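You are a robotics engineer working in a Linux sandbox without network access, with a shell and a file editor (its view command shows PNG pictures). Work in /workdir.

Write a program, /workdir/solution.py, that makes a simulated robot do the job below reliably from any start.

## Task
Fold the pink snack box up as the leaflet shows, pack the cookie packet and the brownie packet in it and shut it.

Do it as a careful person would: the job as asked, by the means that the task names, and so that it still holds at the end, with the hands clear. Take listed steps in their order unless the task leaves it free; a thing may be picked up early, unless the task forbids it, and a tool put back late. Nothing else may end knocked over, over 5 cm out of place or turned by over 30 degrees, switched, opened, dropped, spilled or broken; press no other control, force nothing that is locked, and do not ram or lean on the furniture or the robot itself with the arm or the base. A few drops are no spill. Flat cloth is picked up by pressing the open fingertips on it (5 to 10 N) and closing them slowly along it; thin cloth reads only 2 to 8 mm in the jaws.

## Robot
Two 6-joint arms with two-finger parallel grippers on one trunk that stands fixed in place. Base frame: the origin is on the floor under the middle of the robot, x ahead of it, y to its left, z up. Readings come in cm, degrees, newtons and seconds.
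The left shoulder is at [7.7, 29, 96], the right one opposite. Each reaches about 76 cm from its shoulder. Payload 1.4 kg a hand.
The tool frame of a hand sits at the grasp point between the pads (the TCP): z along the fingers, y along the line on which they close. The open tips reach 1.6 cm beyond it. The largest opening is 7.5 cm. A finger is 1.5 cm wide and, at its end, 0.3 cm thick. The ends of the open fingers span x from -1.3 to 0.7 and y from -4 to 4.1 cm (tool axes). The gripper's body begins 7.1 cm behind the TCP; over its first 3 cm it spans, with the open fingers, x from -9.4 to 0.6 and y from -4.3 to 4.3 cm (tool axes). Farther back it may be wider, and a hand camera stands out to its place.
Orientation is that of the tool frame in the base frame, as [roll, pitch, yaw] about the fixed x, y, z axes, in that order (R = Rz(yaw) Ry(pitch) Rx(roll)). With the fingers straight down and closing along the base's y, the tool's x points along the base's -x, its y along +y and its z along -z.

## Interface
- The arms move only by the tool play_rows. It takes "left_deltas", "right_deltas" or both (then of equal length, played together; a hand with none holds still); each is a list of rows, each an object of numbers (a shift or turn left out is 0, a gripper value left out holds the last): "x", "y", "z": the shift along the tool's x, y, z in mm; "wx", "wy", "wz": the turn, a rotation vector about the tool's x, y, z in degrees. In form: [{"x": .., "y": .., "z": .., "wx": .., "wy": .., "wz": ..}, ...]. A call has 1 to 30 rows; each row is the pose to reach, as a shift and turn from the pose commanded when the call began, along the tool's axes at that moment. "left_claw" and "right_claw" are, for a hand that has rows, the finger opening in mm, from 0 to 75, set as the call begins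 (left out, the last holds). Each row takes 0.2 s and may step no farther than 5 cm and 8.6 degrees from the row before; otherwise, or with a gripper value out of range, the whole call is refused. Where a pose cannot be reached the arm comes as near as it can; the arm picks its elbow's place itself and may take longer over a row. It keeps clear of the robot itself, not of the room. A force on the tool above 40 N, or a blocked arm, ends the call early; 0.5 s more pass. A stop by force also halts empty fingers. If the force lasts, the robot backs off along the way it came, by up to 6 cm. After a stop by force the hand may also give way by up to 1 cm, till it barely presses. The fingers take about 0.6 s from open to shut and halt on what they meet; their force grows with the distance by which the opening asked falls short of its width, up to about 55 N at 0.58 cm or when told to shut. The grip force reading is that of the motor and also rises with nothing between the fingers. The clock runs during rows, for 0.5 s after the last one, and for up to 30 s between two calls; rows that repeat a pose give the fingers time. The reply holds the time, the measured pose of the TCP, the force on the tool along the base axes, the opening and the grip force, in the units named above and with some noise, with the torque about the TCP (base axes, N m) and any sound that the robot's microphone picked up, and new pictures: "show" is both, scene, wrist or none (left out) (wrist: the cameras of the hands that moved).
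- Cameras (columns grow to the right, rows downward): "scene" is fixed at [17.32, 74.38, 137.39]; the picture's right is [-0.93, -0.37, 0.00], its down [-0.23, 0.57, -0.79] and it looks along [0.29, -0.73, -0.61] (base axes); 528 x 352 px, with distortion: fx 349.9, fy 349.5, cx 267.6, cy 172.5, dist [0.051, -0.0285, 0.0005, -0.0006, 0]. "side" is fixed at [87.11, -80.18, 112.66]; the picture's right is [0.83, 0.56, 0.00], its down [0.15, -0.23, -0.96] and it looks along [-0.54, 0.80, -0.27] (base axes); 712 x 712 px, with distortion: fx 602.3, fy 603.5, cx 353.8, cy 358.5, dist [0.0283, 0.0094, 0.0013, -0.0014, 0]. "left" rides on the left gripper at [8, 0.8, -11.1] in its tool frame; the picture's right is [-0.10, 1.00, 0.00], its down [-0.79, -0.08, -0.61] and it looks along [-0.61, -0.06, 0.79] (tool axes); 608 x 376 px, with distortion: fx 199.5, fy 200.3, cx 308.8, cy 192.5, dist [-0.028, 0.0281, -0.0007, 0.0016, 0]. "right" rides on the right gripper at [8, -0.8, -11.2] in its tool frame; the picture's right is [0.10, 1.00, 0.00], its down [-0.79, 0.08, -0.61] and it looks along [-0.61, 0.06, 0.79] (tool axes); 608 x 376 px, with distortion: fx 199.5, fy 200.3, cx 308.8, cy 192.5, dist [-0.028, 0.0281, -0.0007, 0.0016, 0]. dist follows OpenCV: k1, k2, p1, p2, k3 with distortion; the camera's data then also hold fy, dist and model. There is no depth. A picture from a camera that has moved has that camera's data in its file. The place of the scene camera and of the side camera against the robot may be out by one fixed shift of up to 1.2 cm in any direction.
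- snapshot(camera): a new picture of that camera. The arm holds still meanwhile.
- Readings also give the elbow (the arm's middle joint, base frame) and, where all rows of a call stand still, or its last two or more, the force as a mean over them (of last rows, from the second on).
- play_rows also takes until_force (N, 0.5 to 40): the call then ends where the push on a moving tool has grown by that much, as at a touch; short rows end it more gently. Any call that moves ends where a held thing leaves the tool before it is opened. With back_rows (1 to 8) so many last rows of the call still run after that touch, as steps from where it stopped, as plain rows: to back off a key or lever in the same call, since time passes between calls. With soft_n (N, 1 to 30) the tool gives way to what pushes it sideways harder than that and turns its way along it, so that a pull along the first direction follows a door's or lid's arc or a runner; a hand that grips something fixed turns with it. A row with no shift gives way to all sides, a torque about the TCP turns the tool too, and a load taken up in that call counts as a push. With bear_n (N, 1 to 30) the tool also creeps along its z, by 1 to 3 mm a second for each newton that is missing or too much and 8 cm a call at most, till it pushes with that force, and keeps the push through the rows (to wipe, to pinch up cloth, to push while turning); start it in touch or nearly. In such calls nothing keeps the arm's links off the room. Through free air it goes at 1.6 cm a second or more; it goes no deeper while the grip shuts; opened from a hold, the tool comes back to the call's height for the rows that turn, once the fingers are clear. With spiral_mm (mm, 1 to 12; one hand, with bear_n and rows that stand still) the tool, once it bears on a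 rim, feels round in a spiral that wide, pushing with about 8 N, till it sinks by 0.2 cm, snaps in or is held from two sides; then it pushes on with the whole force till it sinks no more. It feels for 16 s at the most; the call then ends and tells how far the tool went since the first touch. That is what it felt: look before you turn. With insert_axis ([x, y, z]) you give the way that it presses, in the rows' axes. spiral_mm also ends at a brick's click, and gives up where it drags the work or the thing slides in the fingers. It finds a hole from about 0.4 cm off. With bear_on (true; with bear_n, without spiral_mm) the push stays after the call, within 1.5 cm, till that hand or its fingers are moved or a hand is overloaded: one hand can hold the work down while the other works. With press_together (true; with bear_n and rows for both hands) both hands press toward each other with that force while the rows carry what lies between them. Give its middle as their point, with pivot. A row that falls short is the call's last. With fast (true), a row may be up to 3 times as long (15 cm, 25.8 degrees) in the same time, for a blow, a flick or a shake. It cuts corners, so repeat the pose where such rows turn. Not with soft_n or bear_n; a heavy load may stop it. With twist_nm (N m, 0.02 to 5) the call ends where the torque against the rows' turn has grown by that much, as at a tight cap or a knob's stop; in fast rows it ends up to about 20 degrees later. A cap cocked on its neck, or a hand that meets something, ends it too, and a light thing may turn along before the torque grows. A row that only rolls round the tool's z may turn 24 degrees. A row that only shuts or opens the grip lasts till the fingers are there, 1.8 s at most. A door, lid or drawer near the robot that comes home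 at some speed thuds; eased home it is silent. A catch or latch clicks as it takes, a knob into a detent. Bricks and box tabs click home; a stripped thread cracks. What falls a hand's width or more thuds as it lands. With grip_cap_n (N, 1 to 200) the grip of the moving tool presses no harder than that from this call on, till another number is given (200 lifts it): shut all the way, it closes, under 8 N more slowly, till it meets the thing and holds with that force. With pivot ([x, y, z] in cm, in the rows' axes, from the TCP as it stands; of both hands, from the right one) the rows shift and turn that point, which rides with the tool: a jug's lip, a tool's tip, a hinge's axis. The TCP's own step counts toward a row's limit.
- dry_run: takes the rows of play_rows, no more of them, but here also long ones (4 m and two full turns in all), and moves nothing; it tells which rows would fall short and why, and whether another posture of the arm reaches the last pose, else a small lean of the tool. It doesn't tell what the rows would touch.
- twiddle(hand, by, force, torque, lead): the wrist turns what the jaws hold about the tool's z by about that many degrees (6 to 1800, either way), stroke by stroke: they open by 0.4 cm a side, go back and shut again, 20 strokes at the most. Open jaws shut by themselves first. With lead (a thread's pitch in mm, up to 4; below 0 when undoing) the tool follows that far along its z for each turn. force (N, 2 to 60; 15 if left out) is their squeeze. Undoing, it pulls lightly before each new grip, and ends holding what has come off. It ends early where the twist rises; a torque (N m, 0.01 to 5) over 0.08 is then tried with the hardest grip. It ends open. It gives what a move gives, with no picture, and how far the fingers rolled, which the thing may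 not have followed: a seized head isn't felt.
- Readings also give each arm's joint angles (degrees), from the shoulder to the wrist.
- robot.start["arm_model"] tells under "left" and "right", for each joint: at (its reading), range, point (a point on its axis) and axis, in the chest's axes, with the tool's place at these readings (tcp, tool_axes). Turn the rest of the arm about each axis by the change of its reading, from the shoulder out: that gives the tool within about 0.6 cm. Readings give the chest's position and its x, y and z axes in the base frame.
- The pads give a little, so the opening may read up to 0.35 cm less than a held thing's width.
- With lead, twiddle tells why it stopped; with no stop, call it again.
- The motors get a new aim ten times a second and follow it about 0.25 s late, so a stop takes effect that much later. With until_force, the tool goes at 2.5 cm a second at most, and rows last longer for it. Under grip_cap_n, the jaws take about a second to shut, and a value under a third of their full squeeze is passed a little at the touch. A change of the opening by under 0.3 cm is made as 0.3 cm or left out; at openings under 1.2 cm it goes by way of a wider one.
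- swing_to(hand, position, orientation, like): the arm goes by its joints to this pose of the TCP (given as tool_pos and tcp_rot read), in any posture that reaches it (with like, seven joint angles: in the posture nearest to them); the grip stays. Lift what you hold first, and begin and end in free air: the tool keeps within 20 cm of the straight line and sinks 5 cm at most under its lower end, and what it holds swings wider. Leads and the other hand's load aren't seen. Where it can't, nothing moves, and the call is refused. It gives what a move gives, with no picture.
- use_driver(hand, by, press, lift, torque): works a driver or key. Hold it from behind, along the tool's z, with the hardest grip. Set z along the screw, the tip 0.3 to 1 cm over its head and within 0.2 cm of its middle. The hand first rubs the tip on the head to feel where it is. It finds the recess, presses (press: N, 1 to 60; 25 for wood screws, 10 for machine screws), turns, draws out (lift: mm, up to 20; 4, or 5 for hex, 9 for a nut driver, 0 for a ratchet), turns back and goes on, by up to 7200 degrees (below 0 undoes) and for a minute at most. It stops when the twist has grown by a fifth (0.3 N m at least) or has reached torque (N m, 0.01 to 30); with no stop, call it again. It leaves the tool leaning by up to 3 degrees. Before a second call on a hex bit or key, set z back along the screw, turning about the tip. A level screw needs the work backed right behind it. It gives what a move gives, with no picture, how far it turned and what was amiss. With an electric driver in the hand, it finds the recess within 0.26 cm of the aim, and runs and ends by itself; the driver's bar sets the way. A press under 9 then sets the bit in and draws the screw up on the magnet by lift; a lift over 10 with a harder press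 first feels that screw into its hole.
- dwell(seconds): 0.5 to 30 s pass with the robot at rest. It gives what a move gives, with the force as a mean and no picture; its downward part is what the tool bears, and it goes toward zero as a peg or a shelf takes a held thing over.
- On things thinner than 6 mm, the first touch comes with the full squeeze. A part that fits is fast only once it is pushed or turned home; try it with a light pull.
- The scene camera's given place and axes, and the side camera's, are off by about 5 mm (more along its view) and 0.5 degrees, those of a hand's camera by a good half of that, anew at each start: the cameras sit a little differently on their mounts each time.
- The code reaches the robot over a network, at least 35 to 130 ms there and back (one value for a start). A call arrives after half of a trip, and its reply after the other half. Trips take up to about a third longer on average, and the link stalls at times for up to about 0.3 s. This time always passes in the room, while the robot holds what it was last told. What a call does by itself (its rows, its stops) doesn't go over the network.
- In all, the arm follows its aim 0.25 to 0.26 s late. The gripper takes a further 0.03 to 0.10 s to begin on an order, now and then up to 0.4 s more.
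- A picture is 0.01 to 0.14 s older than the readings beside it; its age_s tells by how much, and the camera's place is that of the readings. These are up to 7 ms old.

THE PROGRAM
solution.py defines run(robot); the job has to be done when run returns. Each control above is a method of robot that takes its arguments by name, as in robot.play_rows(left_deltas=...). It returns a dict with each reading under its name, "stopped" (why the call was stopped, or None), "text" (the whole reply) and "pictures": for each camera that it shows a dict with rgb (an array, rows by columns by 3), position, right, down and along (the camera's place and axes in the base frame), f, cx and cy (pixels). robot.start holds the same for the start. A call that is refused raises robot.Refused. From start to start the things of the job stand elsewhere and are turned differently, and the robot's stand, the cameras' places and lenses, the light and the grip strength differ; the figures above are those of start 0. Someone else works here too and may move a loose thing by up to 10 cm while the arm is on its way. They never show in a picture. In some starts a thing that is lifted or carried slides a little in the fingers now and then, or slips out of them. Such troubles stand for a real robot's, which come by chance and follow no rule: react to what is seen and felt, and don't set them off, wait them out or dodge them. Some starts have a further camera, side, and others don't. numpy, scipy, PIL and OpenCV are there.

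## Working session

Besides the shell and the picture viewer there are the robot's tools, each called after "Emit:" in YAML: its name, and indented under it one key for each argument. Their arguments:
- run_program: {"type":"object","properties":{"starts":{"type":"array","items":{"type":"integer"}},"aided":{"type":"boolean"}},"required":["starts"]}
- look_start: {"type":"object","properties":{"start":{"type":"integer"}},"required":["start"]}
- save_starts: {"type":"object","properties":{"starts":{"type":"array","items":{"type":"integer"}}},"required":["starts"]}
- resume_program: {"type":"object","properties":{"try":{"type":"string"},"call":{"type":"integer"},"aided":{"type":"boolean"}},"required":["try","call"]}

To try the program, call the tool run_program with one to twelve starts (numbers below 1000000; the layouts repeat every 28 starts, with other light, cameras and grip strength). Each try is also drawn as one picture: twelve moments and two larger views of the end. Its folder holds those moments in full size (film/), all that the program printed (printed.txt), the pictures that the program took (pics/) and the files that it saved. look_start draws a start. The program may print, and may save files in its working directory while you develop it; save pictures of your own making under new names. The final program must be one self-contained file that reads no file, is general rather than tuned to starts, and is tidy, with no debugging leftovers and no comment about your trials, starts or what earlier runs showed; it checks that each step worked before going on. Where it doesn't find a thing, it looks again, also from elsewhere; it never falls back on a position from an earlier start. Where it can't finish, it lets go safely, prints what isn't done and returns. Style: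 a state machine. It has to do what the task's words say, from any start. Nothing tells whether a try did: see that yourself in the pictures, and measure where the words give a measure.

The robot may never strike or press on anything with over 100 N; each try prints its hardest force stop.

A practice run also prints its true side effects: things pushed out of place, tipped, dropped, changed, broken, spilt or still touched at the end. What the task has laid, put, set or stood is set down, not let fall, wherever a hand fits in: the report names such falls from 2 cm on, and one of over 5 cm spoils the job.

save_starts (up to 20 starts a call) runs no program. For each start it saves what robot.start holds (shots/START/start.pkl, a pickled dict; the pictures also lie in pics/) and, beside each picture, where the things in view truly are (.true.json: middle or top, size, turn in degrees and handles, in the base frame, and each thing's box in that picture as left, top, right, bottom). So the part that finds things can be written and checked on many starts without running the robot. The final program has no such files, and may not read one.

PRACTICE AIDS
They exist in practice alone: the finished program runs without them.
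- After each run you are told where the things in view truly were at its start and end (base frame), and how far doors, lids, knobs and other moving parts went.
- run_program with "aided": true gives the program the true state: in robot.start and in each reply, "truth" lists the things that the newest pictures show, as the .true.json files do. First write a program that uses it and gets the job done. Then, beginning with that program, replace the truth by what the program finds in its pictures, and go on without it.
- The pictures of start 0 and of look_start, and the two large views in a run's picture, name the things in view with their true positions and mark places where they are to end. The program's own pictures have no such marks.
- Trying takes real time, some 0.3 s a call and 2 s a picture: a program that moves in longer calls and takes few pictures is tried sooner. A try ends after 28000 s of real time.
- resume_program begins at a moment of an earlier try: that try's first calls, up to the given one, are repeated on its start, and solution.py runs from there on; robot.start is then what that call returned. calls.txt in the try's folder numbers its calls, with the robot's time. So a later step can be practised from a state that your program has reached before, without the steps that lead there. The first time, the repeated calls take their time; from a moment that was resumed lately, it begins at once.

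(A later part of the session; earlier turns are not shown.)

Emit:
run_program:
  starts: [58,59,77,56,60,63,65,67,68,70,73,79]
  aided: true

```text
start 58: the program ran to its end; ended at 1419 s after 479 calls; force stops 1, the hardest at 45 N; side effects: none; picture: runs/038_start58/film.png
truly, at the start (base frame, cm): pink snack box middle [44.7, 10.7, 76.1], turned -98.0 degrees; cookie packet middle [51.8, -16.6, 77.6], turned -33.0 degrees; pink snack box inside top [45.1, 10.7, 76.3], turned -98.0 degrees; brownie packet middle [59.1, -21.4, 77.6], turned -33.0 degrees; pink snack box front wall middle [36.0, 12.0, 76.1], turned to 0.0 degrees (shut 90.0, open 0.0); pink snack box right front ear middle [34.6, 0.9, 76.1], turned to -0.0 degrees (shut 90.0, open 0.0); pink snack box left front ear middle [37.7, 23.0, 76.1], turned to -0.0 degrees (shut 90.0, open 0.0); pink snack box right outer wall middle [43.1, -0.7, 76.1], turned to 0.0 degrees (shut 90.0, open 0.0); pink snack box right wall top middle [42.7, -3.6, 76.1], turned to 0.0 degrees (shut 90.0, open 0.0); pink snack box left outer wall middle [46.3, 22.1, 76.1], turned to 0.0 degrees (shut 90.0, open 0.0); pink snack box right inner wall middle [42.3, -6.5, 76.1], turned to 0.0 degrees (shut 90.0, open 0.0); pink snack box left wall top middle [46.8, 25.1, 76.1], turned to 0.0 degrees (shut 90.0, open 0.0); pink snack box back wall middle [53.5, 9.5, 76.1], turned to -0.0 degrees (shut 90.0, open 0.0); pink snack box right back ear middle [51.7, -1.6, 76.1], turned to 0.0 degrees (shut 90.0, open 0.0); pink snack box left inner wall middle [47.2, 28.0, 76.1], turned to 0.0 degrees (shut 90.0, open 0.0); pink snack box left back ear middle [54.9, 20.6, 76.1], turned to 0.0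 degrees (shut 90.0, open 0.0)
truly, at the end (base frame, cm): pink snack box middle [38.7, 16.0, 76.1], turned -95.0 degrees; cookie packet middle [37.4, 11.3, 77.3], turned -96.0 degrees; pink snack box inside top [39.1, 16.0, 76.3], turned -95.0 degrees; brownie packet middle [38.3, 19.6, 77.3], turned -93.0 degrees; pink snack box left lid wing middle [44.0, 24.1, 87.6], turned to 64.3 degrees (shut 90.0, open 0.0); pink snack box left wall top middle [39.5, 24.5, 81.4], turned to 93.6 degrees (shut 90.0, open 0.0); pink snack box left front ear middle [36.1, 24.8, 78.7], turned to 89.5 degrees (shut 90.0, open 0.0); pink snack box left outer wall middle [39.5, 24.8, 78.8], turned to 89.5 degrees (shut 90.0, open 0.0); pink snack box left inner wall middle [39.5, 24.1, 78.8], turned to 85.6 degrees (shut 90.0, open 0.0); pink snack box left back ear middle [42.9, 24.2, 78.7], turned to 89.5 degrees (shut 90.0, open 0.0); pink snack box tuck flap middle [45.1, 15.4, 95.7], turned to -0.4 degrees (shut 90.0, open 0.0); snack board middle [55.5, -19.0, 76.3], turned -33.0 degrees; pink snack box front wall middle [32.6, 16.6, 78.8], turned to 89.9 degrees (shut 90.0, open 0.0); pink snack box lid middle [44.9, 15.5, 87.4], turned to -0.4 degrees (shut 90.0, open 0.0); pink snack box right lid wing middle [42.4, 7.3, 87.7], turned to 69.0 degrees (shut 90.0, open 0.0); pink snack box back wall middle [44.9, 15.5, 78.8], turned to 89.8 degrees (shut 90.0, open 0.0)
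truly, parts that move: pink snack box front wall turns from 90 (shut) to 0 (open) degrees: 0 at the start, -3.3 to 91.9 on the way, 89.9 at the end; pink snack box right front ear turns from 90 (shut) to 0 (open) degrees: -0 at the start, -0 to 163.9 on the way, 89.5 at the end; pink snack box left front ear turns from 90 (shut) to 0 (open) degrees: -0 at the start, -0 to 157.6 on the way, 89.5 at the end; pink snack box right outer wall turns from 90 (shut) to 0 (open) degrees: 0 at the start, 0 to 90.7 on the way, 89.5 at the end; pink snack box right wall top turns from 90 (shut) to 0 (open) degrees: 0 at the start, 0 to 97.7 on the way, 83.7 at the end; pink snack box left outer wall turns from 90 (shut) to 0 (open) degrees: 0 at the start, 0 to 90.5 on the way, 89.5 at the end; pink snack box right inner wall turns from 90 (shut) to 0 (open) degrees: 0 at the start, 0 to 107.3 on the way, 95.5 at the end; pink snack box left wall top turns from 90 (shut) to 0 (open) degrees: 0 at the start, -0.6 to 98.3 on the way, 93.6 at the end

start 59: the program ran to its end; ended at 924 s after 356 calls; force stops 0; side effects: none; picture: runs/038_start59/film.png
truly, at the start (base frame, cm): pink snack box middle [39.9, 12.2, 76.1], turned -77.0 degrees; cookie packet middle [43.6, -22.0, 77.6], turned 174.0 degrees; pink snack box inside top [40.3, 12.3, 76.3], turned -77.0 degrees; brownie packet middle [34.8, -21.1, 77.6], turned 174.0 degrees; pink snack box front wall middle [31.3, 10.2, 76.1], turned to 0.0 degrees (shut 90.0, open 0.0); pink snack box right front ear middle [33.9, -0.7, 76.1], turned to -0.0 degrees (shut 90.0, open 0.0); pink snack box left front ear middle [28.9, 21.2, 76.1], turned to -0.0 degrees (shut 90.0, open 0.0); pink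 snack box right outer wall middle [42.4, 1.0, 76.1], turned to 0.0 degrees (shut 90.0, open 0.0); pink snack box left outer wall middle [37.3, 23.4, 76.1], turned to 0.0 degrees (shut 90.0, open 0.0); pink snack box right wall top middle [43.1, -2.0, 76.1], turned to 0.0 degrees (shut 90.0, open 0.0); pink snack box left wall top middle [36.6, 26.3, 76.1], turned to 0.0 degrees (shut 90.0, open 0.0); pink snack box back wall middle [48.5, 14.1, 76.1], turned to -0.0 degrees (shut 90.0, open 0.0); pink snack box right inner wall middle [43.7, -4.8, 76.1], turned to 0.0 degrees (shut 90.0, open 0.0); pink snack box left inner wall middle [36.0, 29.1, 76.1], turned to 0.0 degrees (shut 90.0, open 0.0); pink snack box right back ear middle [50.8, 3.2, 76.1], turned to 0.0 degrees (shut 90.0, open 0.0); pink snack box left back ear middle [45.8, 25.0, 76.1], turned to 0.0 degrees (shut 90.0, open 0.0)
truly, at the end (base frame, cm): pink snack box middle [41.8, 4.8, 76.1], turned -82.0 degrees; cookie packet middle [43.0, 1.5, 77.3], turned 95.0 degrees; pink snack box inside top [42.2, 4.9, 76.3], turned -82.0 degrees; brownie packet middle [41.8, 8.5, 77.3], turned 107.0 degrees; snack board middle [39.2, -21.5, 76.3], turned 174.0 degrees; pink snack box right wall top middle [43.1, -3.6, 81.5], turned to 83.3 degrees (shut 90.0, open 0.0); pink snack box right front ear middle [39.6, -4.1, 78.7], turned to 89.5 degrees (shut 90.0, open 0.0); pink snack box right outer wall middle [43.1, -3.9, 78.8], turned to 89.5 degrees (shut 90.0, open 0.0); pink snack box right inner wall middle [43.0, -3.2, 78.9], turned to 95.9 degrees (shut 90.0, open 0.0); pink snack box right lid wing middle [42.9, -2.5, 79.3], turned to 99.0 degrees (shut 90.0, open 0.0); pink snack box left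 wall top middle [40.6, 13.3, 81.5], turned to 85.3 degrees (shut 90.0, open 0.0); pink snack box right back ear middle [46.4, -3.1, 78.6], turned to 89.5 degrees (shut 90.0, open 0.0); pink snack box left outer wall middle [40.5, 13.6, 78.8], turned to 89.5 degrees (shut 90.0, open 0.0); pink snack box left front ear middle [37.2, 12.8, 78.7], turned to 89.6 degrees (shut 90.0, open 0.0); pink snack box left inner wall middle [40.6, 12.9, 78.9], turned to 93.9 degrees (shut 90.0, open 0.0); pink snack box left back ear middle [44.0, 13.8, 78.6], turned to 89.5 degrees (shut 90.0, open 0.0)
truly, parts that move: pink snack box front wall turns from 90 (shut) to 0 (open) degrees: 0 at the start, -3.3 to 89.7 on the way, 89.5 at the end; pink snack box right front ear turns from 90 (shut) to 0 (open) degrees: -0 at the start, -0 to 161.5 on the way, 89.5 at the end; pink snack box left front ear turns from 90 (shut) to 0 (open) degrees: -0 at the start, -0 to 161.9 on the way, 89.6 at the end; pink snack box right outer wall turns from 90 (shut) to 0 (open) degrees: 0 at the start, 0 to 90.6 on the way, 89.5 at the end; pink snack box left outer wall turns from 90 (shut) to 0 (open) degrees: 0 at the start, -0.1 to 90.5 on the way, 89.5 at the end; pink snack box right wall top turns from 90 (shut) to 0 (open) degrees: 0 at the start, 0 to 96.7 on the way, 83.3 at the end; pink snack box left wall top turns from 90 (shut) to 0 (open) degrees: 0 at the start, -0.5 to 98.5 on the way, 85.3 at the end; pink snack box back wall turns from 90 (shut) to 0 (open) degrees: -0 at the start, -0.2 to 148.5 on the way, 90.7 at the end

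start 77: the program ran to its end; ended at 60 s after 41 calls; force stops 0; side effects: none; picture: runs/038_start77/film.png
truly, at the start (base frame, cm): pink snack box middle [37.5, 7.9, 76.1], turned -97.0 degrees; cookie packet middle [48.5, -13.7, 77.6], turned -103.0 degrees; pink snack box inside top [37.9, 7.9, 76.3], turned -97.0 degrees; brownie packet middle [46.4, -22.2, 77.6], turned -103.0 degrees; pink snack box front wall middle [28.8, 9.0, 76.1], turned to 0.0 degrees (shut 90.0, open 0.0); pink snack box left front ear middle [30.2, 20.1, 76.1], turned to -0.0 degrees (shut 90.0, open 0.0); pink snack box left outer wall middle [38.8, 19.4, 76.1], turned to 0.0 degrees (shut 90.0, open 0.0); pink snack box left wall top middle [39.2, 22.3, 76.1], turned to 0.0 degrees (shut 90.0, open 0.0); pink snack box right front ear middle [27.6, -2.2, 76.1], turned to -0.0 degrees (shut 90.0, open 0.0); pink snack box left inner wall middle [39.5, 25.2, 76.1], turned to 0.0 degrees (shut 90.0, open 0.0); pink snack box back wall middle [46.2, 6.9, 76.1], turned to -0.0 degrees (shut 90.0, open 0.0); pink snack box right outer wall middle [36.1, -3.5, 76.1], turned to 0.0 degrees (shut 90.0, open 0.0); pink snack box left back ear middle [47.4, 18.0, 76.1], turned to 0.0 degrees (shut 90.0, open 0.0); pink snack box right wall top middle [35.8, -6.4, 76.1], turned to 0.0 degrees (shut 90.0, open 0.0); pink snack box right back ear middle [44.8, -4.2, 76.1], turned to 0.0 degrees (shut 90.0, open 0.0); pink snack box right inner wall middle [35.4, -9.4, 76.1], turned to 0.0 degrees (shut 90.0, open 0.0)
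truly, at the end (base frame, cm): pink snack box middle [37.5, 7.9, 76.1], turned -97.0 degrees; cookie packet middle [48.5, -13.7, 77.6], turned -103.0 degrees; pink snack box inside top [37.9, 7.9, 76.3], turned -97.0 degrees; brownie packet middle [46.4, -22.2, 77.6], turned -103.0 degrees; pink snack box right inner wall middle [35.4, -9.4, 76.1], turned to 0.0 degrees (shut 90.0, open 0.0); snack board middle [47.4, -17.9, 76.3], turned -103.0 degrees; pink snack box left inner wall middle [39.5, 25.2, 76.1], turned to 0.0 degrees (shut 90.0, open 0.0); pink snack box right wall top middle [35.8, -6.4, 76.1], turned to 0.0 degrees (shut 90.0, open 0.0); pink snack box left wall top middle [39.2, 22.3, 76.1], turned to 0.0 degrees (shut 90.0, open 0.0); pink snack box left front ear middle [30.2, 20.1, 76.1], turned to -0.0 degrees (shut 90.0, open 0.0); pink snack box right outer wall middle [36.1, -3.5, 76.1], turned to 0.0 degrees (shut 90.0, open 0.0); pink snack box right front ear middle [27.6, -2.2, 76.1], turned to -0.0 degrees (shut 90.0, open 0.0); pink snack box left outer wall middle [38.8, 19.4, 76.1], turned to 0.0 degrees (shut 90.0, open 0.0); pink snack box right back ear middle [44.8, -4.2, 76.1], turned to 0.0 degrees (shut 90.0, open 0.0); pink snack box left back ear middle [47.4, 18.0, 76.1], turned to 0.0 degrees (shut 90.0, open 0.0); gift with a red bow middle [66.0, 40.7, 85.9], turned -89.0 degrees
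truly, parts that move: pink snack box front wall turns from 90 (shut) to 0 (open) degrees: 0 at the start, 0 to 0 on the way, 0 at the end; pink snack box left front ear turns from 90 (shut) to 0 (open) degrees: -0 at the start, -0 to -0 on the way, -0 at the end; pink snack box left outer wall turns from 90 (shut) to 0 (open) degrees: 0 at the start, 0 to 0 on the way, 0 at the end; pink snack box left wall top turns from 90 (shut) to 0 (open) degrees: 0 at the start, 0 to 0 on the way, 0 at the end; pink snack box right front ear turns from 90 (shut) to 0 (open) degrees: -0 at the start, -0 to -0 on the way, -0 at the end; pink snack box left inner wall turns from 90 (shut) to 0 (open) degrees: 0 at the start, 0 to 0 on the way, 0 at the end; pink snack box back wall turns from 90 (shut) to 0 (open) degrees: -0 at the start, -0 to -0 on the way, -0 at the end; pink snack box right outer wall turns from 90 (shut) to 0 (open) degrees: 0 at the start, 0 to 0 on the way, 0 at the end

start 56: the program ran to its end; ended at 1113 s after 394 calls; force stops 0; side effects: none; picture: runs/038_start56/film.png
truly, at the start (base frame, cm): pink snack box middle [38.4, 19.1, 76.1], turned -75.0 degrees; cookie packet middle [48.2, -19.8, 77.6], turned 12.0 degrees; pink snack box inside top [38.8, 19.2, 76.3], turned -75.0 degrees; brownie packet middle [56.8, -17.9, 77.6], turned 12.0 degrees; pink snack box front wall middle [30.0, 16.8, 76.1], turned to 0.0 degrees (shut 90.0, open 0.0); pink snack box left outer wall middle [35.4, 30.2, 76.1], turned to 0.0 degrees (shut 90.0, open 0.0); pink snack box left front ear middle [27.1, 27.7, 76.1], turned to -0.0 degrees (shut 90.0, open 0.0); pink snack box back wall middle [46.9, 21.5, 76.1], turned to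 -0.0 degrees (shut 90.0, open 0.0); pink snack box right outer wall middle [41.5, 8.1, 76.1], turned to 0.0 degrees (shut 90.0, open 0.0); pink snack box right front ear middle [33.0, 6.0, 76.1], turned to -0.0 degrees (shut 90.0, open 0.0); pink snack box left wall top middle [34.6, 33.1, 76.1], turned to 0.0 degrees (shut 90.0, open 0.0); pink snack box right wall top middle [42.3, 5.2, 76.1], turned to 0.0 degrees (shut 90.0, open 0.0); pink snack box left back ear middle [43.8, 32.2, 76.1], turned to 0.0 degrees (shut 90.0, open 0.0); pink snack box left inner wall middle [33.8, 35.9, 76.1], turned to 0.0 degrees (shut 90.0, open 0.0); pink snack box right back ear middle [49.8, 10.6, 76.1], turned to 0.0 degrees (shut 90.0, open 0.0); pink snack box right inner wall middle [43.0, 2.3, 76.1], turned to 0.0 degrees (shut 90.0, open 0.0)
truly, at the end (base frame, cm): pink snack box middle [41.4, 1.4, 76.1], turned -81.0 degrees; cookie packet middle [41.9, -1.9, 77.3], turned -82.0 degrees; pink snack box inside top [41.8, 1.5, 76.3], turned -81.0 degrees; brownie packet middle [41.4, 5.3, 77.3], turned -79.0 degrees; pink snack box right wall top middle [42.7, -7.0, 81.5], turned to 83.7 degrees (shut 90.0, open 0.0); pink snack box right front ear middle [39.3, -7.5, 78.7], turned to 89.5 degrees (shut 90.0, open 0.0); pink snack box right outer wall middle [42.8, -7.3, 78.8], turned to 89.5 degrees (shut 90.0, open 0.0); pink snack box right inner wall middle [42.6, -6.6, 78.9], turned to 95.4 degrees (shut 90.0, open 0.0); pink snack box right lid wing middle [42.5, -5.8, 79.3], turned to 102.2 degrees (shut 90.0, open 0.0); pink snack box right back ear middle [46.1, -6.5, 78.6], turned to 89.5 degrees (shut 90.0, open 0.0); snack board middle [52.5, -18.8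, 76.3], turned 12.0 degrees; pink snack box front wall middle [35.3, 0.5, 78.8], turned to 89.8 degrees (shut 90.0, open 0.0); pink snack box tuck flap middle [35.6, 0.6, 78.7], turned to 88.0 degrees (shut 90.0, open 0.0); pink snack box lid middle [41.5, 1.5, 81.2], turned to 91.5 degrees (shut 90.0, open 0.0); pink snack box left wall top middle [40.1, 9.9, 81.5], turned to 87.6 degrees (shut 90.0, open 0.0); pink snack box left outer wall middle [40.1, 10.2, 78.8], turned to 89.5 degrees (shut 90.0, open 0.0)
truly, parts that move: pink snack box front wall turns from 90 (shut) to 0 (open) degrees: 0 at the start, -4.3 to 89.8 on the way, 89.8 at the end; pink snack box left outer wall turns from 90 (shut) to 0 (open) degrees: 0 at the start, -0.1 to 90.5 on the way, 89.5 at the end; pink snack box left front ear turns from 90 (shut) to 0 (open) degrees: -0 at the start, -0 to 161.4 on the way, 89.6 at the end; pink snack box back wall turns from 90 (shut) to 0 (open) degrees: -0 at the start, -0.7 to 150.5 on the way, 90.6 at the end; pink snack box right outer wall turns from 90 (shut) to 0 (open) degrees: 0 at the start, 0 to 90.7 on the way, 89.5 at the end; pink snack box right front ear turns from 90 (shut) to 0 (open) degrees: -0 at the start, -0 to 165.3 on the way, 89.5 at the end; pink snack box left wall top turns from 90 (shut) to 0 (open) degrees: 0 at the start, -0.6 to 99.1 on the way, 87.6 at the end; pink snack box right wall top turns from 90 (shut) to 0 (open) degrees: 0 at the start, 0 to 97.6 on the way, 83.7 at the end

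start 60: the program ran to its end; ended at 1342 s after 509 calls; force stops 0; side effects: none; picture: runs/038_start60/film.png
truly, at the start (base frame, cm): pink snack box middle [45.9, 23.7, 76.1], turned -92.0 degrees; cookie packet middle [59.7, -16.3, 77.6], turned 149.0 degrees; pink snack box inside top [46.3, 23.6, 76.3], turned -92.0 degrees; brownie packet middle [52.1, -11.8, 77.6], turned 149.0 degrees; pink snack box left front ear middle [37.6, 35.1, 76.1], turned to -0.0 degrees (shut 90.0, open 0.0); pink snack box left inner wall middle [46.4, 41.1, 76.1], turned to 0.0 degrees (shut 90.0, open 0.0); pink snack box left wall top middle [46.3, 38.1, 76.1], turned to 0.0 degrees (shut 90.0, open 0.0); pink snack box left outer wall middle [46.2, 35.1, 76.1], turned to 0.0 degrees (shut 90.0, open 0.0); pink snack box front wall middle [37.2, 23.9, 76.1], turned to 0.0 degrees (shut 90.0, open 0.0); pink snack box left back ear middle [54.9, 34.6, 76.1], turned to 0.0 degrees (shut 90.0, open 0.0); pink snack box right front ear middle [37.0, 12.7, 76.1], turned to -0.0 degrees (shut 90.0, open 0.0); snack board middle [55.9, -14.0, 76.3], turned 149.0 degrees
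truly, at the end (base frame, cm): pink snack box middle [42.5, 6.4, 76.1], turned -82.0 degrees; cookie packet middle [43.1, 3.3, 77.3], turned 100.0 degrees; pink snack box inside top [42.9, 6.5, 76.3], turned -82.0 degrees; brownie packet middle [42.0, 10.4, 77.3], turned 97.0 degrees; pink snack box right front ear middle [40.3, -2.5, 78.7], turned to 89.5 degrees (shut 90.0, open 0.0); pink snack box right wall top middle [43.7, -2.0, 81.5], turned to 84.8 degrees (shut 90.0, open 0.0); pink snack box right lid wing middle [43.3, -0.9, 81.4], turned to 102.2 degrees (shut 90.0, open 0.0); pink snack box right outer wall middle [43.8, -2.4, 78.8], turned to 89.5 degrees (shut 90.0, open 0.0); pink snack box right inner wall middle [43.7, -1.7, 78.9], turned to 94.4 degrees (shut 90.0, open 0.0); pink snack box left wall top middle [41.3, 14.8, 81.5], turned to 82.6 degrees (shut 90.0, open 0.0); pink snack box left front ear middle [37.8, 14.3, 78.7], turned to 89.5 degrees (shut 90.0, open 0.0); pink snack box left lid wing middle [41.2, 13.5, 81.4], turned to 103.2 degrees (shut 90.0, open 0.0); pink snack box left outer wall middle [41.3, 15.2, 78.8], turned to 89.5 degrees (shut 90.0, open 0.0); pink snack box left inner wall middle [41.4, 14.5, 78.9], turned to 96.6 degrees (shut 90.0, open 0.0); pink snack box right back ear middle [47.1, -1.5, 78.7], turned to 89.5 degrees (shut 90.0, open 0.0); pink snack box tuck flap middle [37.0, 5.6, 82.5], turned to 98.3 degrees (shut 90.0, open 0.0)
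truly, parts that move: pink snack box left front ear turns from 90 (shut) to 0 (open) degrees: -0 at the start, -0 to 160.1 on the way, 89.5 at the end; pink snack box left inner wall turns from 90 (shut) to 0 (open) degrees: 0 at the start, 0 to 110.9 on the way, 96.6 at the end; pink snack box left wall top turns from 90 (shut) to 0 (open) degrees: 0 at the start, -0.7 to 98.6 on the way, 82.6 at the end; pink snack box left outer wall turns from 90 (shut) to 0 (open) degrees: 0 at the start, -0.1 to 90.5 on the way, 89.5 at the end; pink snack box front wall turns from 90 (shut) to 0 (open) degrees: 0 at the start, -3.6 to 89.9 on the way, 88.5 at the end; pink snack box left back ear turns from 90 (shut) to 0 (open) degrees: 0 at the start, -46.3 to 156.3 on the way, 89.5 at the end; pink snack box right front ear turns from 90 (shut) to 0 (open) degrees: -0 at the start, -0 to 165.9 on the way, 89.5 at the end; pink snack box back wall turns from 90 (shut) to 0 (open) degrees: -0 at the start, -0.4 to 152.6 on the way, 89.7 at the end

start 63: the program ran to its end; ended at 978 s after 396 calls; force stops 0; side effects: none; picture: runs/038_start63/film.png
truly, at the start (base frame, cm): pink snack box middle [40.5, 17.9, 76.1], turned -77.0 degrees; cookie packet middle [48.5, -18.0, 77.6], turned 72.0 degrees; pink snack box inside top [40.9, 18.0, 76.3], turned -77.0 degrees; brownie packet middle [51.2, -9.6, 77.6], turned 72.0 degrees; pink snack box front wall middle [31.9, 15.9, 76.1], turned to 0.0 degrees (shut 90.0, open 0.0); pink snack box left front ear middle [29.5, 26.8, 76.1], turned to -0.0 degrees (shut 90.0, open 0.0); pink snack box right front ear middle [34.6, 5.0, 76.1], turned to -0.0 degrees (shut 90.0, open 0.0); pink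 snack box left outer wall middle [37.9, 29.1, 76.1], turned to 0.0 degrees (shut 90.0, open 0.0); pink snack box right outer wall middle [43.1, 6.7, 76.1], turned to 0.0 degrees (shut 90.0, open 0.0); pink snack box left wall top middle [37.2, 32.0, 76.1], turned to 0.0 degrees (shut 90.0, open 0.0); pink snack box right wall top middle [43.8, 3.8, 76.1], turned to 0.0 degrees (shut 90.0, open 0.0); pink snack box back wall middle [49.1, 19.9, 76.1], turned to -0.0 degrees (shut 90.0, open 0.0); pink snack box left inner wall middle [36.5, 34.8, 76.1], turned to 0.0 degrees (shut 90.0, open 0.0); pink snack box right inner wall middle [44.4, 0.9, 76.1], turned to 0.0 degrees (shut 90.0, open 0.0); pink snack box left back ear middle [46.4, 30.7, 76.1], turned to 0.0 degrees (shut 90.0, open 0.0); pink snack box right back ear middle [51.5, 8.9, 76.1], turned to 0.0 degrees (shut 90.0, open 0.0)
truly, at the end (base frame, cm): pink snack box middle [39.4, 11.0, 76.1], turned -80.0 degrees; cookie packet middle [40.5, 7.7, 77.3], turned 101.0 degrees; pink snack box inside top [39.8, 11.1, 76.3], turned -80.0 degrees; brownie packet middle [39.3, 14.9, 77.3], turned 104.0 degrees; pink snack box left wall top middle [38.0, 19.4, 81.5], turned to 84.7 degrees (shut 90.0, open 0.0); pink snack box left outer wall middle [37.9, 19.8, 78.8], turned to 89.5 degrees (shut 90.0, open 0.0); pink snack box left front ear middle [34.6, 18.8, 78.7], turned to 89.5 degrees (shut 90.0, open 0.0); pink snack box left inner wall middle [38.1, 19.1, 78.9], turned to 94.5 degrees (shut 90.0, open 0.0); pink snack box left back ear middle [41.3, 20.0, 78.6], turned to 89.5 degrees (shut 90.0, open 0.0); pink snack box left lid wing middle [38.2, 18.2, 79.3], turned to 103.3 degrees (shut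 90.0, open 0.0); snack board middle [49.9, -13.8, 76.3], turned 72.0 degrees; pink snack box right wall top middle [40.9, 2.6, 81.5], turned to 83.8 degrees (shut 90.0, open 0.0); pink snack box right front ear middle [37.5, 2.1, 78.7], turned to 89.5 degrees (shut 90.0, open 0.0); pink snack box right outer wall middle [40.9, 2.3, 78.8], turned to 89.5 degrees (shut 90.0, open 0.0); pink snack box lid middle [39.5, 11.1, 81.2], turned to 91.4 degrees (shut 90.0, open 0.0); pink snack box right inner wall middle [40.8, 3.0, 78.9], turned to 95.4 degrees (shut 90.0, open 0.0)
truly, parts that move: pink snack box front wall turns from 90 (shut) to 0 (open) degrees: 0 at the start, -3.5 to 89.8 on the way, 89.6 at the end; pink snack box left front ear turns from 90 (shut) to 0 (open) degrees: -0 at the start, -0 to 161.2 on the way, 89.5 at the end; pink snack box right front ear turns from 90 (shut) to 0 (open) degrees: -0 at the start, -0 to 163.5 on the way, 89.5 at the end; pink snack box left outer wall turns from 90 (shut) to 0 (open) degrees: 0 at the start, -0.2 to 90.6 on the way, 89.5 at the end; pink snack box right outer wall turns from 90 (shut) to 0 (open) degrees: 0 at the start, 0 to 90.6 on the way, 89.5 at the end; pink snack box left wall top turns from 90 (shut) to 0 (open) degrees: 0 at the start, -0.6 to 98.5 on the way, 84.7 at the end; pink snack box right wall top turns from 90 (shut) to 0 (open) degrees: 0 at the start, 0 to 94.6 on the way, 83.8 at the end; pink snack box back wall turns from 90 (shut) to 0 (open) degrees: -0 at the start, -0.3 to 153.6 on the way, 90.7 at the end

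start 65: the program ran to its end; ended at 687 s after 141 calls; force stops 0; side effects: none; picture: runs/038_start65/film.png
truly, at the start (base frame, cm): pink snack box middle [46.0, 13.7, 76.1], turned 51.0 degrees; cookie packet middle [55.0, -12.1, 77.6], turned 179.0 degrees; pink snack box inside top [45.7, 14.0, 76.3], turned 51.0 degrees; brownie packet middle [46.2, -11.9, 77.6], turned 179.0 degrees; pink snack box left back ear middle [32.2, 10.4, 76.1], turned to 0.0 degrees (shut 90.0, open 0.0); pink snack box left lid wing middle [26.2, 17.2, 76.1], turned to 0.0 degrees (shut 90.0, open 0.0); pink snack box back wall middle [39.1, 19.2, 76.1], turned to -0.0 degrees (shut 90.0, open 0.0); pink snack box left outer wall middle [38.8, 4.7, 76.1], turned to 0.0 degrees (shut 90.0, open 0.0); pink snack box lid middle [32.3, 24.6, 76.1], turned to 0.0 degrees (shut 90.0, open 0.0); pink snack box left wall top middle [36.9, 2.4, 76.1], turned to 0.0 degrees (shut 90.0, open 0.0); pink snack box left inner wall middle [35.1, 0.1, 76.1], turned to 0.0 degrees (shut 90.0, open 0.0); pink snack box tuck flap middle [25.9, 29.8, 76.1], turned to 0.0 degrees (shut 90.0, open 0.0); pink snack box left front ear middle [45.8, -0.4, 76.1], turned to -0.0 degrees (shut 90.0, open 0.0); pink snack box right lid wing middle [38.2, 32.3, 76.1], turned to 0.0 degrees (shut 90.0, open 0.0); pink snack box right back ear middle [46.2, 27.9, 76.1], turned to 0.0 degrees (shut 90.0, open 0.0); pink snack box front wall middle [52.8, 8.2, 76.1], turned to 0.0 degrees (shut 90.0, open 0.0)
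truly, at the end (base frame, cm): pink snack box middle [44.2, 15.6, 76.2], turned 21.0 degrees; cookie packet middle [55.0, -12.1, 77.6], turned 179.0 degrees; pink snack box inside top [44.0, 16.0, 76.3], turned 21.0 degrees; brownie packet middle [46.2, -11.9, 77.6], turned 179.0 degrees; pink snack box tuck flap middle [35.0, 39.7, 76.2], turned to 0.0 degrees (shut 90.0, open 0.0); pink snack box lid middle [37.9, 31.9, 76.2], turned to 0.0 degrees (shut 90.0, open 0.0); pink snack box left lid wing middle [28.9, 28.7, 76.2], turned to 0.0 degrees (shut 90.0, open 0.0); pink snack box right lid wing middle [46.9, 35.5, 76.2], turned to 0.1 degrees (shut 90.0, open 0.0); pink snack box back wall middle [41.0, 23.9, 76.2], turned to -0.0 degrees (shut 90.0, open 0.0); pink snack box left back ear middle [30.6, 19.7, 76.2], turned to 0.0 degrees (shut 90.0, open 0.0); snack board middle [50.6, -12.0, 76.3], turned 179.0 degrees; pink snack box right back ear middle [51.5, 27.7, 76.2], turned to 1.0 degrees (shut 90.0, open 0.0); pink snack box left front ear middle [36.8, 3.5, 76.4], turned to -0.0 degrees (shut 90.0, open 0.0); pink snack box left outer wall middle [33.4, 11.5, 76.2], turned to -0.0 degrees (shut 90.0, open 0.0); pink snack box left wall top middle [30.6, 10.5, 76.1], turned to 0.0 degrees (shut 90.0, open 0.0); pink snack box left inner wall middle [27.9, 9.4, 76.2], turned to 0.0 degrees (shut 90.0, open 0.0)
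truly, parts that move: pink snack box left back ear turns from 90 (shut) to 0 (open) degrees: 0 at the start, 0 to 0 on the way, 0 at the end; pink snack box left lid wing turns from 90 (shut) to 0 (open) degrees: 0 at the start, 0 to 0 on the way, 0 at the end; pink snack box back wall turns from 90 (shut) to 0 (open) degrees: -0 at the start, -0 to 0.8 on the way, -0 at the end; pink snack box left outer wall turns from 90 (shut) to 0 (open) degrees: 0 at the start, 0 to 0 on the way, -0 at the end; pink snack box lid turns from 90 (shut) to 0 (open) degrees: 0 at the start, 0 to 0 on the way, 0 at the end; pink snack box left wall top turns from 90 (shut) to 0 (open) degrees: 0 at the start, 0 to 0 on the way, 0 at the end; pink snack box left inner wall turns from 90 (shut) to 0 (open) degrees: 0 at the start, 0 to 0 on the way, 0 at the end; pink snack box tuck flap turns from 90 (shut) to 0 (open) degrees: 0 at the start, 0 to 0 on the way, 0 at the end

start 67: the program ran to its end; ended at 994 s after 384 calls; force stops 0; side effects: none; picture: runs/038_start67/film.png
truly, at the start (base frame, cm): pink snack box middle [35.8, 27.4, 76.1], turned -76.0 degrees; cookie packet middle [32.6, -7.6, 77.6], turned -19.0 degrees; pink snack box inside top [36.2, 27.5, 76.3], turned -76.0 degrees; brownie packet middle [40.9, -10.4, 77.6], turned -19.0 degrees; pink snack box front wall middle [27.3, 25.3, 76.1], turned to 0.0 degrees (shut 90.0, open 0.0); pink snack box right front ear middle [30.1, 14.4, 76.1], turned to -0.0 degrees (shut 90.0, open 0.0); pink snack box right outer wall middle [38.6, 16.2, 76.1], turned to 0.0 degrees (shut 90.0, open 0.0); pink snack box left front ear middle [24.7, 36.2, 76.1], turned to -0.0 degrees (shut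 90.0, open 0.0); pink snack box left outer wall middle [33.0, 38.6, 76.1], turned to 0.0 degrees (shut 90.0, open 0.0); pink snack box back wall middle [44.4, 29.5, 76.1], turned to -0.0 degrees (shut 90.0, open 0.0); pink snack box right wall top middle [39.3, 13.3, 76.1], turned to 0.0 degrees (shut 90.0, open 0.0); pink snack box left wall top middle [32.3, 41.4, 76.1], turned to 0.0 degrees (shut 90.0, open 0.0); pink snack box right inner wall middle [40.0, 10.5, 76.1], turned to 0.0 degrees (shut 90.0, open 0.0); pink snack box right back ear middle [46.9, 18.6, 76.1], turned to 0.0 degrees (shut 90.0, open 0.0); pink snack box left back ear middle [41.5, 40.4, 76.1], turned to 0.0 degrees (shut 90.0, open 0.0); pink snack box left inner wall middle [31.6, 44.3, 76.1], turned to 0.0 degrees (shut 90.0, open 0.0)
truly, at the end (base frame, cm): pink snack box middle [40.4, 12.2, 76.1], turned -81.0 degrees; cookie packet middle [41.1, 8.8, 77.3], turned -81.0 degrees; pink snack box inside top [40.8, 12.3, 76.3], turned -81.0 degrees; brownie packet middle [40.1, 15.6, 77.3], turned -80.0 degrees; pink snack box left wall top middle [39.1, 20.6, 81.5], turned to 82.2 degrees (shut 90.0, open 0.0); snack board middle [36.8, -9.0, 76.3], turned -19.0 degrees; pink snack box left front ear middle [35.7, 20.1, 78.7], turned to 89.5 degrees (shut 90.0, open 0.0); pink snack box left outer wall middle [39.0, 21.0, 78.8], turned to 89.5 degrees (shut 90.0, open 0.0); pink snack box left inner wall middle [39.1, 20.3, 78.9], turned to 96.9 degrees (shut 90.0, open 0.0); pink snack box left lid wing middle [39.2, 19.4, 79.3], turned to 103.3 degrees (shut 90.0, open 0.0); pink snack box left back ear middle [42.4, 21.2, 78.6], turned to 89.5 degrees (shut 90.0, open 0.0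); pink snack box lid middle [40.4, 12.2, 81.2], turned to 91.3 degrees (shut 90.0, open 0.0); pink snack box front wall middle [34.3, 11.3, 78.8], turned to 89.6 degrees (shut 90.0, open 0.0); pink snack box tuck flap middle [34.6, 11.3, 78.7], turned to 88.2 degrees (shut 90.0, open 0.0); pink snack box right wall top middle [41.7, 3.8, 81.5], turned to 82.7 degrees (shut 90.0, open 0.0); pink snack box right front ear middle [38.2, 3.3, 78.7], turned to 89.5 degrees (shut 90.0, open 0.0)
truly, parts that move: pink snack box front wall turns from 90 (shut) to 0 (open) degrees: 0 at the start, -3.4 to 89.7 on the way, 89.6 at the end; pink snack box right front ear turns from 90 (shut) to 0 (open) degrees: -0 at the start, -0 to 165.9 on the way, 89.5 at the end; pink snack box right outer wall turns from 90 (shut) to 0 (open) degrees: 0 at the start, 0 to 90.7 on the way, 89.5 at the end; pink snack box left front ear turns from 90 (shut) to 0 (open) degrees: -0 at the start, -0 to 160.5 on the way, 89.5 at the end; pink snack box left outer wall turns from 90 (shut) to 0 (open) degrees: 0 at the start, -0.1 to 90.6 on the way, 89.5 at the end; pink snack box back wall turns from 90 (shut) to 0 (open) degrees: -0 at the start, -0.2 to 149.5 on the way, 90.8 at the end; pink snack box right wall top turns from 90 (shut) to 0 (open) degrees: 0 at the start, 0 to 97.7 on the way, 82.7 at the end; pink snack box left wall top turns from 90 (shut) to 0 (open) degrees: 0 at the start, -0.6 to 98.5 on the way, 82.2 at the end

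start 68: the program ran to its end; ended at 917 s after 364 calls; force stops 0; side effects: gift was pushed out of place; picture: runs/038_start68/film.png
truly, at the start (base frame, cm): pink snack box middle [38.5, 26.9, 76.1], turned -112.0 degrees; cookie packet middle [36.8, -6.4, 77.6], turned -17.0 degrees; pink snack box inside top [38.8, 26.8, 76.3], turned -112.0 degrees; brownie packet middle [45.2, -9.0, 77.6], turned -17.0 degrees; pink snack box front wall middle [30.3, 30.2, 76.1], turned to 0.0 degrees (shut 90.0, open 0.0); pink snack box left front ear middle [34.6, 40.6, 76.1], turned to -0.0 degrees (shut 90.0, open 0.0); pink snack box left outer wall middle [42.8, 37.6, 76.1], turned to 0.0 degrees (shut 90.0, open 0.0); pink snack box left wall top middle [43.9, 40.4, 76.1], turned to 0.0 degrees (shut 90.0, open 0.0); pink snack box right front ear middle [26.2, 19.8, 76.1], turned to -0.0 degrees (shut 90.0, open 0.0); pink snack box left inner wall middle [45.0, 43.1, 76.1], turned to 0.0 degrees (shut 90.0, open 0.0); pink snack box back wall middle [46.6, 23.6, 76.1], turned to -0.0 degrees (shut 90.0, open 0.0); pink snack box right outer wall middle [34.1, 16.3, 76.1], turned to 0.0 degrees (shut 90.0, open 0.0); pink snack box left back ear middle [50.7, 34.1, 76.1], turned to 0.0 degrees (shut 90.0, open 0.0); pink snack box right wall top middle [33.0, 13.5, 76.1], turned to 0.0 degrees (shut 90.0, open 0.0); pink snack box right back ear middle [42.3, 13.3, 76.1], turned to 0.0 degrees (shut 90.0, open 0.0); pink snack box right inner wall middle [31.9, 10.8, 76.1], turned to 0.0 degrees (shut 90.0, open 0.0)
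truly, at the end (base frame, cm): pink snack box middle [38.5, 13.4, 76.1], turned -83.0 degrees; cookie packet middle [39.3, 10.2, 77.3], turned -85.0 degrees; pink snack box inside top [38.9, 13.5, 76.3], turned -83.0 degrees; brownie packet middle [38.3, 16.9, 77.3], turned -88.0 degrees; pink snack box left wall top middle [37.4, 21.9, 81.5], turned to 84.4 degrees (shut 90.0, open 0.0); pink snack box left outer wall middle [37.4, 22.2, 78.8], turned to 89.5 degrees (shut 90.0, open 0.0); pink snack box left front ear middle [34.0, 21.4, 78.7], turned to 89.6 degrees (shut 90.0, open 0.0); pink snack box left inner wall middle [37.4, 21.5, 78.9], turned to 94.8 degrees (shut 90.0, open 0.0); pink snack box left lid wing middle [37.5, 20.6, 79.3], turned to 103.3 degrees (shut 90.0, open 0.0); pink snack box left back ear middle [40.8, 22.3, 78.6], turned to 89.5 degrees (shut 90.0, open 0.0); snack board middle [41.0, -7.7, 76.3], turned -17.0 degrees; pink snack box lid middle [38.6, 13.5, 81.2], turned to 91.4 degrees (shut 90.0, open 0.0); pink snack box front wall middle [32.4, 12.7, 78.8], turned to 89.6 degrees (shut 90.0, open 0.0); pink snack box tuck flap middle [32.7, 12.7, 78.7], turned to 88.0 degrees (shut 90.0, open 0.0); pink snack box back wall middle [44.6, 14.2, 78.8], turned to 90.7 degrees (shut 90.0, open 0.0); gift with a red bow middle [64.3, 50.1, 85.9], turned -107.0 degrees
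truly, parts that move: pink snack box front wall turns from 90 (shut) to 0 (open) degrees: 0 at the start, -3.5 to 89.8 on the way, 89.6 at the end; pink snack box left front ear turns from 90 (shut) to 0 (open) degrees: -0 at the start, -0 to 164.3 on the way, 89.6 at the end; pink snack box left outer wall turns from 90 (shut) to 0 (open) degrees: 0 at the start, -0.1 to 90.5 on the way, 89.5 at the end; pink snack box left wall top turns from 90 (shut) to 0 (open) degrees: 0 at the start, -0.6 to 98.5 on the way, 84.4 at the end; pink snack box right front ear turns from 90 (shut) to 0 (open) degrees: -0 at the start, -0 to 167.5 on the way, 89.5 at the end; pink snack box left inner wall turns from 90 (shut) to 0 (open) degrees: 0 at the start, 0 to 109.6 on the way, 94.8 at the end; pink snack box back wall turns from 90 (shut) to 0 (open) degrees: -0 at the start, -0.3 to 144.6 on the way, 90.7 at the end; pink snack box right outer wall turns from 90 (shut) to 0 (open) degrees: 0 at the start, 0 to 91.7 on the way, 89.6 at the end

start 70: the program ran to its end; ended at 1141 s after 436 calls; force stops 0; side effects: none; picture: runs/038_start70/film.png
truly, at the start (base frame, cm): pink snack box middle [44.6, 22.1, 76.1], turned -100.0 degrees; cookie packet middle [45.5, -12.0, 77.6], turned -24.0 degrees; pink snack box inside top [45.0, 22.0, 76.3], turned -100.0 degrees; brownie packet middle [53.5, -15.6, 77.6], turned -24.0 degrees; pink snack box front wall middle [36.0, 23.6, 76.1], turned to 0.0 degrees (shut 90.0, open 0.0); pink snack box right front ear middle [34.2, 12.5, 76.1], turned to -0.0 degrees (shut 90.0, open 0.0); pink snack box right outer wall middle [42.7, 10.8, 76.1], turned to 0.0 degrees (shut 90.0, open 0.0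); pink snack box left front ear middle [37.9, 34.6, 76.1], turned to -0.0 degrees (shut 90.0, open 0.0); pink snack box right wall top middle [42.2, 7.8, 76.1], turned to 0.0 degrees (shut 90.0, open 0.0); pink snack box left outer wall middle [46.5, 33.5, 76.1], turned to 0.0 degrees (shut 90.0, open 0.0); pink snack box right inner wall middle [41.7, 4.9, 76.1], turned to 0.0 degrees (shut 90.0, open 0.0); pink snack box back wall middle [53.3, 20.6, 76.1], turned to -0.0 degrees (shut 90.0, open 0.0); pink snack box left wall top middle [47.0, 36.4, 76.1], turned to 0.0 degrees (shut 90.0, open 0.0); pink snack box right back ear middle [51.3, 9.6, 76.1], turned to 0.0 degrees (shut 90.0, open 0.0); pink snack box left inner wall middle [47.5, 39.3, 76.1], turned to 0.0 degrees (shut 90.0, open 0.0); pink snack box left back ear middle [55.0, 31.7, 76.1], turned to 0.0 degrees (shut 90.0, open 0.0)
truly, at the end (base frame, cm): pink snack box middle [40.9, 8.2, 76.1], turned -86.0 degrees; cookie packet middle [41.3, 4.7, 77.3], turned -91.0 degrees; pink snack box inside top [41.3, 8.2, 76.3], turned -86.0 degrees; brownie packet middle [41.3, 11.7, 77.3], turned -82.0 degrees; snack board middle [49.5, -13.8, 76.3], turned -24.0 degrees; pink snack box right lid wing middle [46.1, -0.1, 87.7], turned to 60.4 degrees (shut 90.0, open 0.0); pink snack box left lid wing middle [44.8, 17.0, 87.7], turned to 64.5 degrees (shut 90.0, open 0.0); pink snack box right wall top middle [41.5, -0.3, 81.5], turned to 84.2 degrees (shut 90.0, open 0.0); pink snack box right front ear middle [38.1, -0.6, 78.7], turned to 89.5 degrees (shut 90.0, open 0.0); pink snack box left wall top middle [40.2, 16.7, 81.5], turned to 82.7 degrees (shut 90.0, open 0.0); pink snack box right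 outer wall middle [41.5, -0.7, 78.8], turned to 89.5 degrees (shut 90.0, open 0.0); pink snack box left front ear middle [36.8, 16.4, 78.7], turned to 89.5 degrees (shut 90.0, open 0.0); pink snack box right inner wall middle [41.5, 0.0, 78.9], turned to 95.0 degrees (shut 90.0, open 0.0); pink snack box left outer wall middle [40.2, 17.0, 78.8], turned to 89.5 degrees (shut 90.0, open 0.0); pink snack box left inner wall middle [40.3, 16.3, 78.9], turned to 96.5 degrees (shut 90.0, open 0.0); pink snack box right back ear middle [44.9, -0.1, 78.7], turned to 89.5 degrees (shut 90.0, open 0.0)
truly, parts that move: pink snack box front wall turns from 90 (shut) to 0 (open) degrees: 0 at the start, -3.5 to 89.8 on the way, 89.8 at the end; pink snack box right front ear turns from 90 (shut) to 0 (open) degrees: -0 at the start, -0 to 170.5 on the way, 89.5 at the end; pink snack box right outer wall turns from 90 (shut) to 0 (open) degrees: 0 at the start, 0 to 90.6 on the way, 89.5 at the end; pink snack box left front ear turns from 90 (shut) to 0 (open) degrees: -0 at the start, -0 to 159.9 on the way, 89.5 at the end; pink snack box right wall top turns from 90 (shut) to 0 (open) degrees: 0 at the start, 0 to 95.2 on the way, 84.2 at the end; pink snack box left outer wall turns from 90 (shut) to 0 (open) degrees: 0 at the start, -0.2 to 90.6 on the way, 89.5 at the end; pink snack box right inner wall turns from 90 (shut) to 0 (open) degrees: 0 at the start, 0 to 110.8 on the way, 95 at the end; pink snack box back wall turns from 90 (shut) to 0 (open) degrees: -0 at the start, -0.3 to 153.7 on the way, 89.8 at the end

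start 73: the program ran to its end; ended at 1438 s after 484 calls; force stops 0; side effects: none; picture: runs/038_start73/film.png
truly, at the start (base frame, cm): pink snack box middle [40.1, 16.3, 76.1], turned -98.0 degrees; cookie packet middle [44.8, -19.6, 77.6], turned 144.0 degrees; pink snack box inside top [40.5, 16.2, 76.3], turned -98.0 degrees; brownie packet middle [37.7, -14.4, 77.6], turned 144.0 degrees; pink snack box front wall middle [31.4, 17.5, 76.1], turned to 0.0 degrees (shut 90.0, open 0.0); pink snack box right front ear middle [30.0, 6.3, 76.1], turned to -0.0 degrees (shut 90.0, open 0.0); pink snack box right outer wall middle [38.6, 4.9, 76.1], turned to 0.0 degrees (shut 90.0, open 0.0); pink snack box left front ear middle [33.0, 28.5, 76.1], turned to -0.0 degrees (shut 90.0, open 0.0); pink snack box right wall top middle [38.2, 1.9, 76.1], turned to 0.0 degrees (shut 90.0, open 0.0); pink snack box left outer wall middle [41.6, 27.7, 76.1], turned to 0.0 degrees (shut 90.0, open 0.0); pink snack box right inner wall middle [37.8, -1.0, 76.1], turned to 0.0 degrees (shut 90.0, open 0.0); pink snack box back wall middle [48.8, 15.1, 76.1], turned to -0.0 degrees (shut 90.0, open 0.0); pink snack box left wall top middle [42.0, 30.7, 76.1], turned to 0.0 degrees (shut 90.0, open 0.0); pink snack box right back ear middle [47.2, 4.0, 76.1], turned to 0.0 degrees (shut 90.0, open 0.0); pink snack box left inner wall middle [42.4, 33.6, 76.1], turned to 0.0 degrees (shut 90.0, open 0.0); pink snack box left back ear middle [50.2, 26.3, 76.1], turned to 0.0 degrees (shut 90.0, open 0.0)
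truly, at the end (base frame, cm): pink snack box middle [40.6, 4.5, 76.1], turned -76.0 degrees; cookie packet middle [42.3, 1.4, 77.3], turned 104.0 degrees; pink snack box inside top [41.0, 4.6, 76.3], turned -76.0 degrees; brownie packet middle [40.4, 8.4, 77.3], turned 109.0 degrees; snack board middle [41.3, -17.0, 76.3], turned 144.0 degrees; pink snack box right front ear middle [39.2, -4.6, 78.7], turned to 89.5 degrees (shut 90.0, open 0.0); pink snack box right wall top middle [42.6, -3.8, 81.5], turned to 84.8 degrees (shut 90.0, open 0.0); pink snack box right outer wall middle [42.7, -4.1, 78.8], turned to 89.5 degrees (shut 90.0, open 0.0); pink snack box right inner wall middle [42.5, -3.4, 78.9], turned to 94.4 degrees (shut 90.0, open 0.0); pink snack box right lid wing middle [42.3, -2.6, 79.3], turned to 102.0 degrees (shut 90.0, open 0.0); pink snack box right back ear middle [45.9, -3.0, 78.6], turned to 89.5 degrees (shut 90.0, open 0.0); pink snack box left wall top middle [38.6, 12.8, 81.5], turned to 86.0 degrees (shut 90.0, open 0.0); pink snack box front wall middle [34.6, 3.0, 78.8], turned to 89.4 degrees (shut 90.0, open 0.0); pink snack box tuck flap middle [34.9, 3.1, 78.7], turned to 88.0 degrees (shut 90.0, open 0.0); pink snack box left outer wall middle [38.5, 13.1, 78.8], turned to 89.5 degrees (shut 90.0, open 0.0); pink snack box lid middle [40.7, 4.5, 81.2], turned to 91.5 degrees (shut 90.0, open 0.0)
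truly, parts that move: pink snack box front wall turns from 90 (shut) to 0 (open) degrees: 0 at the start, -3.5 to 89.9 on the way, 89.4 at the end; pink snack box right front ear turns from 90 (shut) to 0 (open) degrees: -0 at the start, -0 to 166.7 on the way, 89.5 at the end; pink snack box right outer wall turns from 90 (shut) to 0 (open) degrees: 0 at the start, -0.1 to 90.6 on the way, 89.5 at the end; pink snack box left front ear turns from 90 (shut) to 0 (open) degrees: -0 at the start, -0 to 161.5 on the way, 89.6 at the end; pink snack box right wall top turns from 90 (shut) to 0 (open) degrees: 0 at the start, 0 to 98.4 on the way, 84.8 at the end; pink snack box left outer wall turns from 90 (shut) to 0 (open) degrees: 0 at the start, -0.1 to 90.5 on the way, 89.5 at the end; pink snack box right inner wall turns from 90 (shut) to 0 (open) degrees: 0 at the start, 0 to 111 on the way, 94.4 at the end; pink snack box back wall turns from 90 (shut) to 0 (open) degrees: -0 at the start, -0.3 to 153.8 on the way, 90.7 at the end

start 79: the program ran to its end; ended at 1103 s after 418 calls; force stops 0; side effects: none; picture: runs/038_start79/film.png
truly, at the start (base frame, cm): pink snack box middle [44.3, 14.2, 76.1], turned -121.0 degrees; cookie packet middle [52.0, -15.0, 77.6], turned -108.0 degrees; pink snack box inside top [44.6, 14.0, 76.3], turned -121.0 degrees; brownie packet middle [49.3, -23.4, 77.6], turned -108.0 degrees; pink snack box right front ear middle [31.1, 9.0, 76.1], turned to -0.0 degrees (shut 90.0, open 0.0); pink snack box front wall middle [36.7, 18.7, 76.1], turned to 0.0 degrees (shut 90.0, open 0.0); pink snack box right outer wall middle [38.4, 4.4, 76.1], turned to 0.0 degrees (shut 90.0, open 0.0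); pink snack box right wall top middle [36.9, 1.8, 76.1], turned to 0.0 degrees (shut 90.0, open 0.0); pink snack box left front ear middle [42.5, 28.3, 76.1], turned to -0.0 degrees (shut 90.0, open 0.0); pink snack box right inner wall middle [35.4, -0.7, 76.1], turned to 0.0 degrees (shut 90.0, open 0.0); pink snack box left outer wall middle [50.1, 24.1, 76.1], turned to 0.0 degrees (shut 90.0, open 0.0); pink snack box right back ear middle [46.0, 0.2, 76.1], turned to 0.0 degrees (shut 90.0, open 0.0); pink snack box back wall middle [51.8, 9.8, 76.1], turned to -0.0 degrees (shut 90.0, open 0.0); pink snack box left wall top middle [51.6, 26.7, 76.1], turned to 0.0 degrees (shut 90.0, open 0.0); pink snack box left inner wall middle [53.1, 29.2, 76.1], turned to 0.0 degrees (shut 90.0, open 0.0); pink snack box left back ear middle [57.4, 19.5, 76.1], turned to 0.0 degrees (shut 90.0, open 0.0)
truly, at the end (base frame, cm): pink snack box middle [46.0, 6.2, 76.1], turned -102.0 degrees; cookie packet middle [45.9, 2.6, 77.3], turned -102.0 degrees; pink snack box inside top [46.4, 6.1, 76.3], turned -102.0 degrees; brownie packet middle [47.6, 9.4, 77.3], turned -104.0 degrees; snack board middle [50.7, -19.2, 76.3], turned -108.0 degrees; pink snack box right lid wing middle [48.6, -2.7, 87.7], turned to 76.7 degrees (shut 90.0, open 0.0); pink snack box right wall top middle [44.2, -2.1, 81.5], turned to 82.1 degrees (shut 90.0, open 0.0); pink snack box right front ear middle [40.8, -1.4, 78.7], turned to 89.5 degrees (shut 90.0, open 0.0); pink snack box right outer wall middle [44.1, -2.5, 78.8], turned to 89.5 degrees (shut 90.0, open 0.0); pink snack box right inner wall middle [44.2, -1.8, 78.9], turned to 97.0 degrees (shut 90.0, open 0.0); pink snack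 box right back ear middle [47.5, -2.9, 78.7], turned to 89.5 degrees (shut 90.0, open 0.0); pink snack box left front ear middle [44.4, 15.2, 78.7], turned to 89.5 degrees (shut 90.0, open 0.0); pink snack box tuck flap middle [52.3, 4.8, 95.7], turned to -0.4 degrees (shut 90.0, open 0.0); pink snack box left wall top middle [47.8, 14.5, 81.5], turned to 84.1 degrees (shut 90.0, open 0.0); pink snack box left lid wing middle [52.5, 13.9, 87.7], turned to 51.9 degrees (shut 90.0, open 0.0); pink snack box left outer wall middle [47.9, 14.8, 78.8], turned to 89.5 degrees (shut 90.0, open 0.0)
truly, parts that move: pink snack box right front ear turns from 90 (shut) to 0 (open) degrees: -0 at the start, -0 to 162.4 on the way, 89.5 at the end; pink snack box front wall turns from 90 (shut) to 0 (open) degrees: 0 at the start, -3.5 to 89.7 on the way, 89.7 at the end; pink snack box right outer wall turns from 90 (shut) to 0 (open) degrees: 0 at the start, 0 to 90.6 on the way, 89.5 at the end; pink snack box right wall top turns from 90 (shut) to 0 (open) degrees: 0 at the start, 0 to 95.9 on the way, 82.1 at the end; pink snack box left front ear turns from 90 (shut) to 0 (open) degrees: -0 at the start, -0 to 161.8 on the way, 89.5 at the end; pink snack box right inner wall turns from 90 (shut) to 0 (open) degrees: 0 at the start, 0 to 103.3 on the way, 97 at the end; pink snack box left outer wall turns from 90 (shut) to 0 (open) degrees: 0 at the start, -0.1 to 90.6 on the way, 89.5 at the end; pink snack box right back ear turns from 90 (shut) to 0 (open) degrees: 0 at the start, -51.5 to 159.7 on the way, 89.5 at the end
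```

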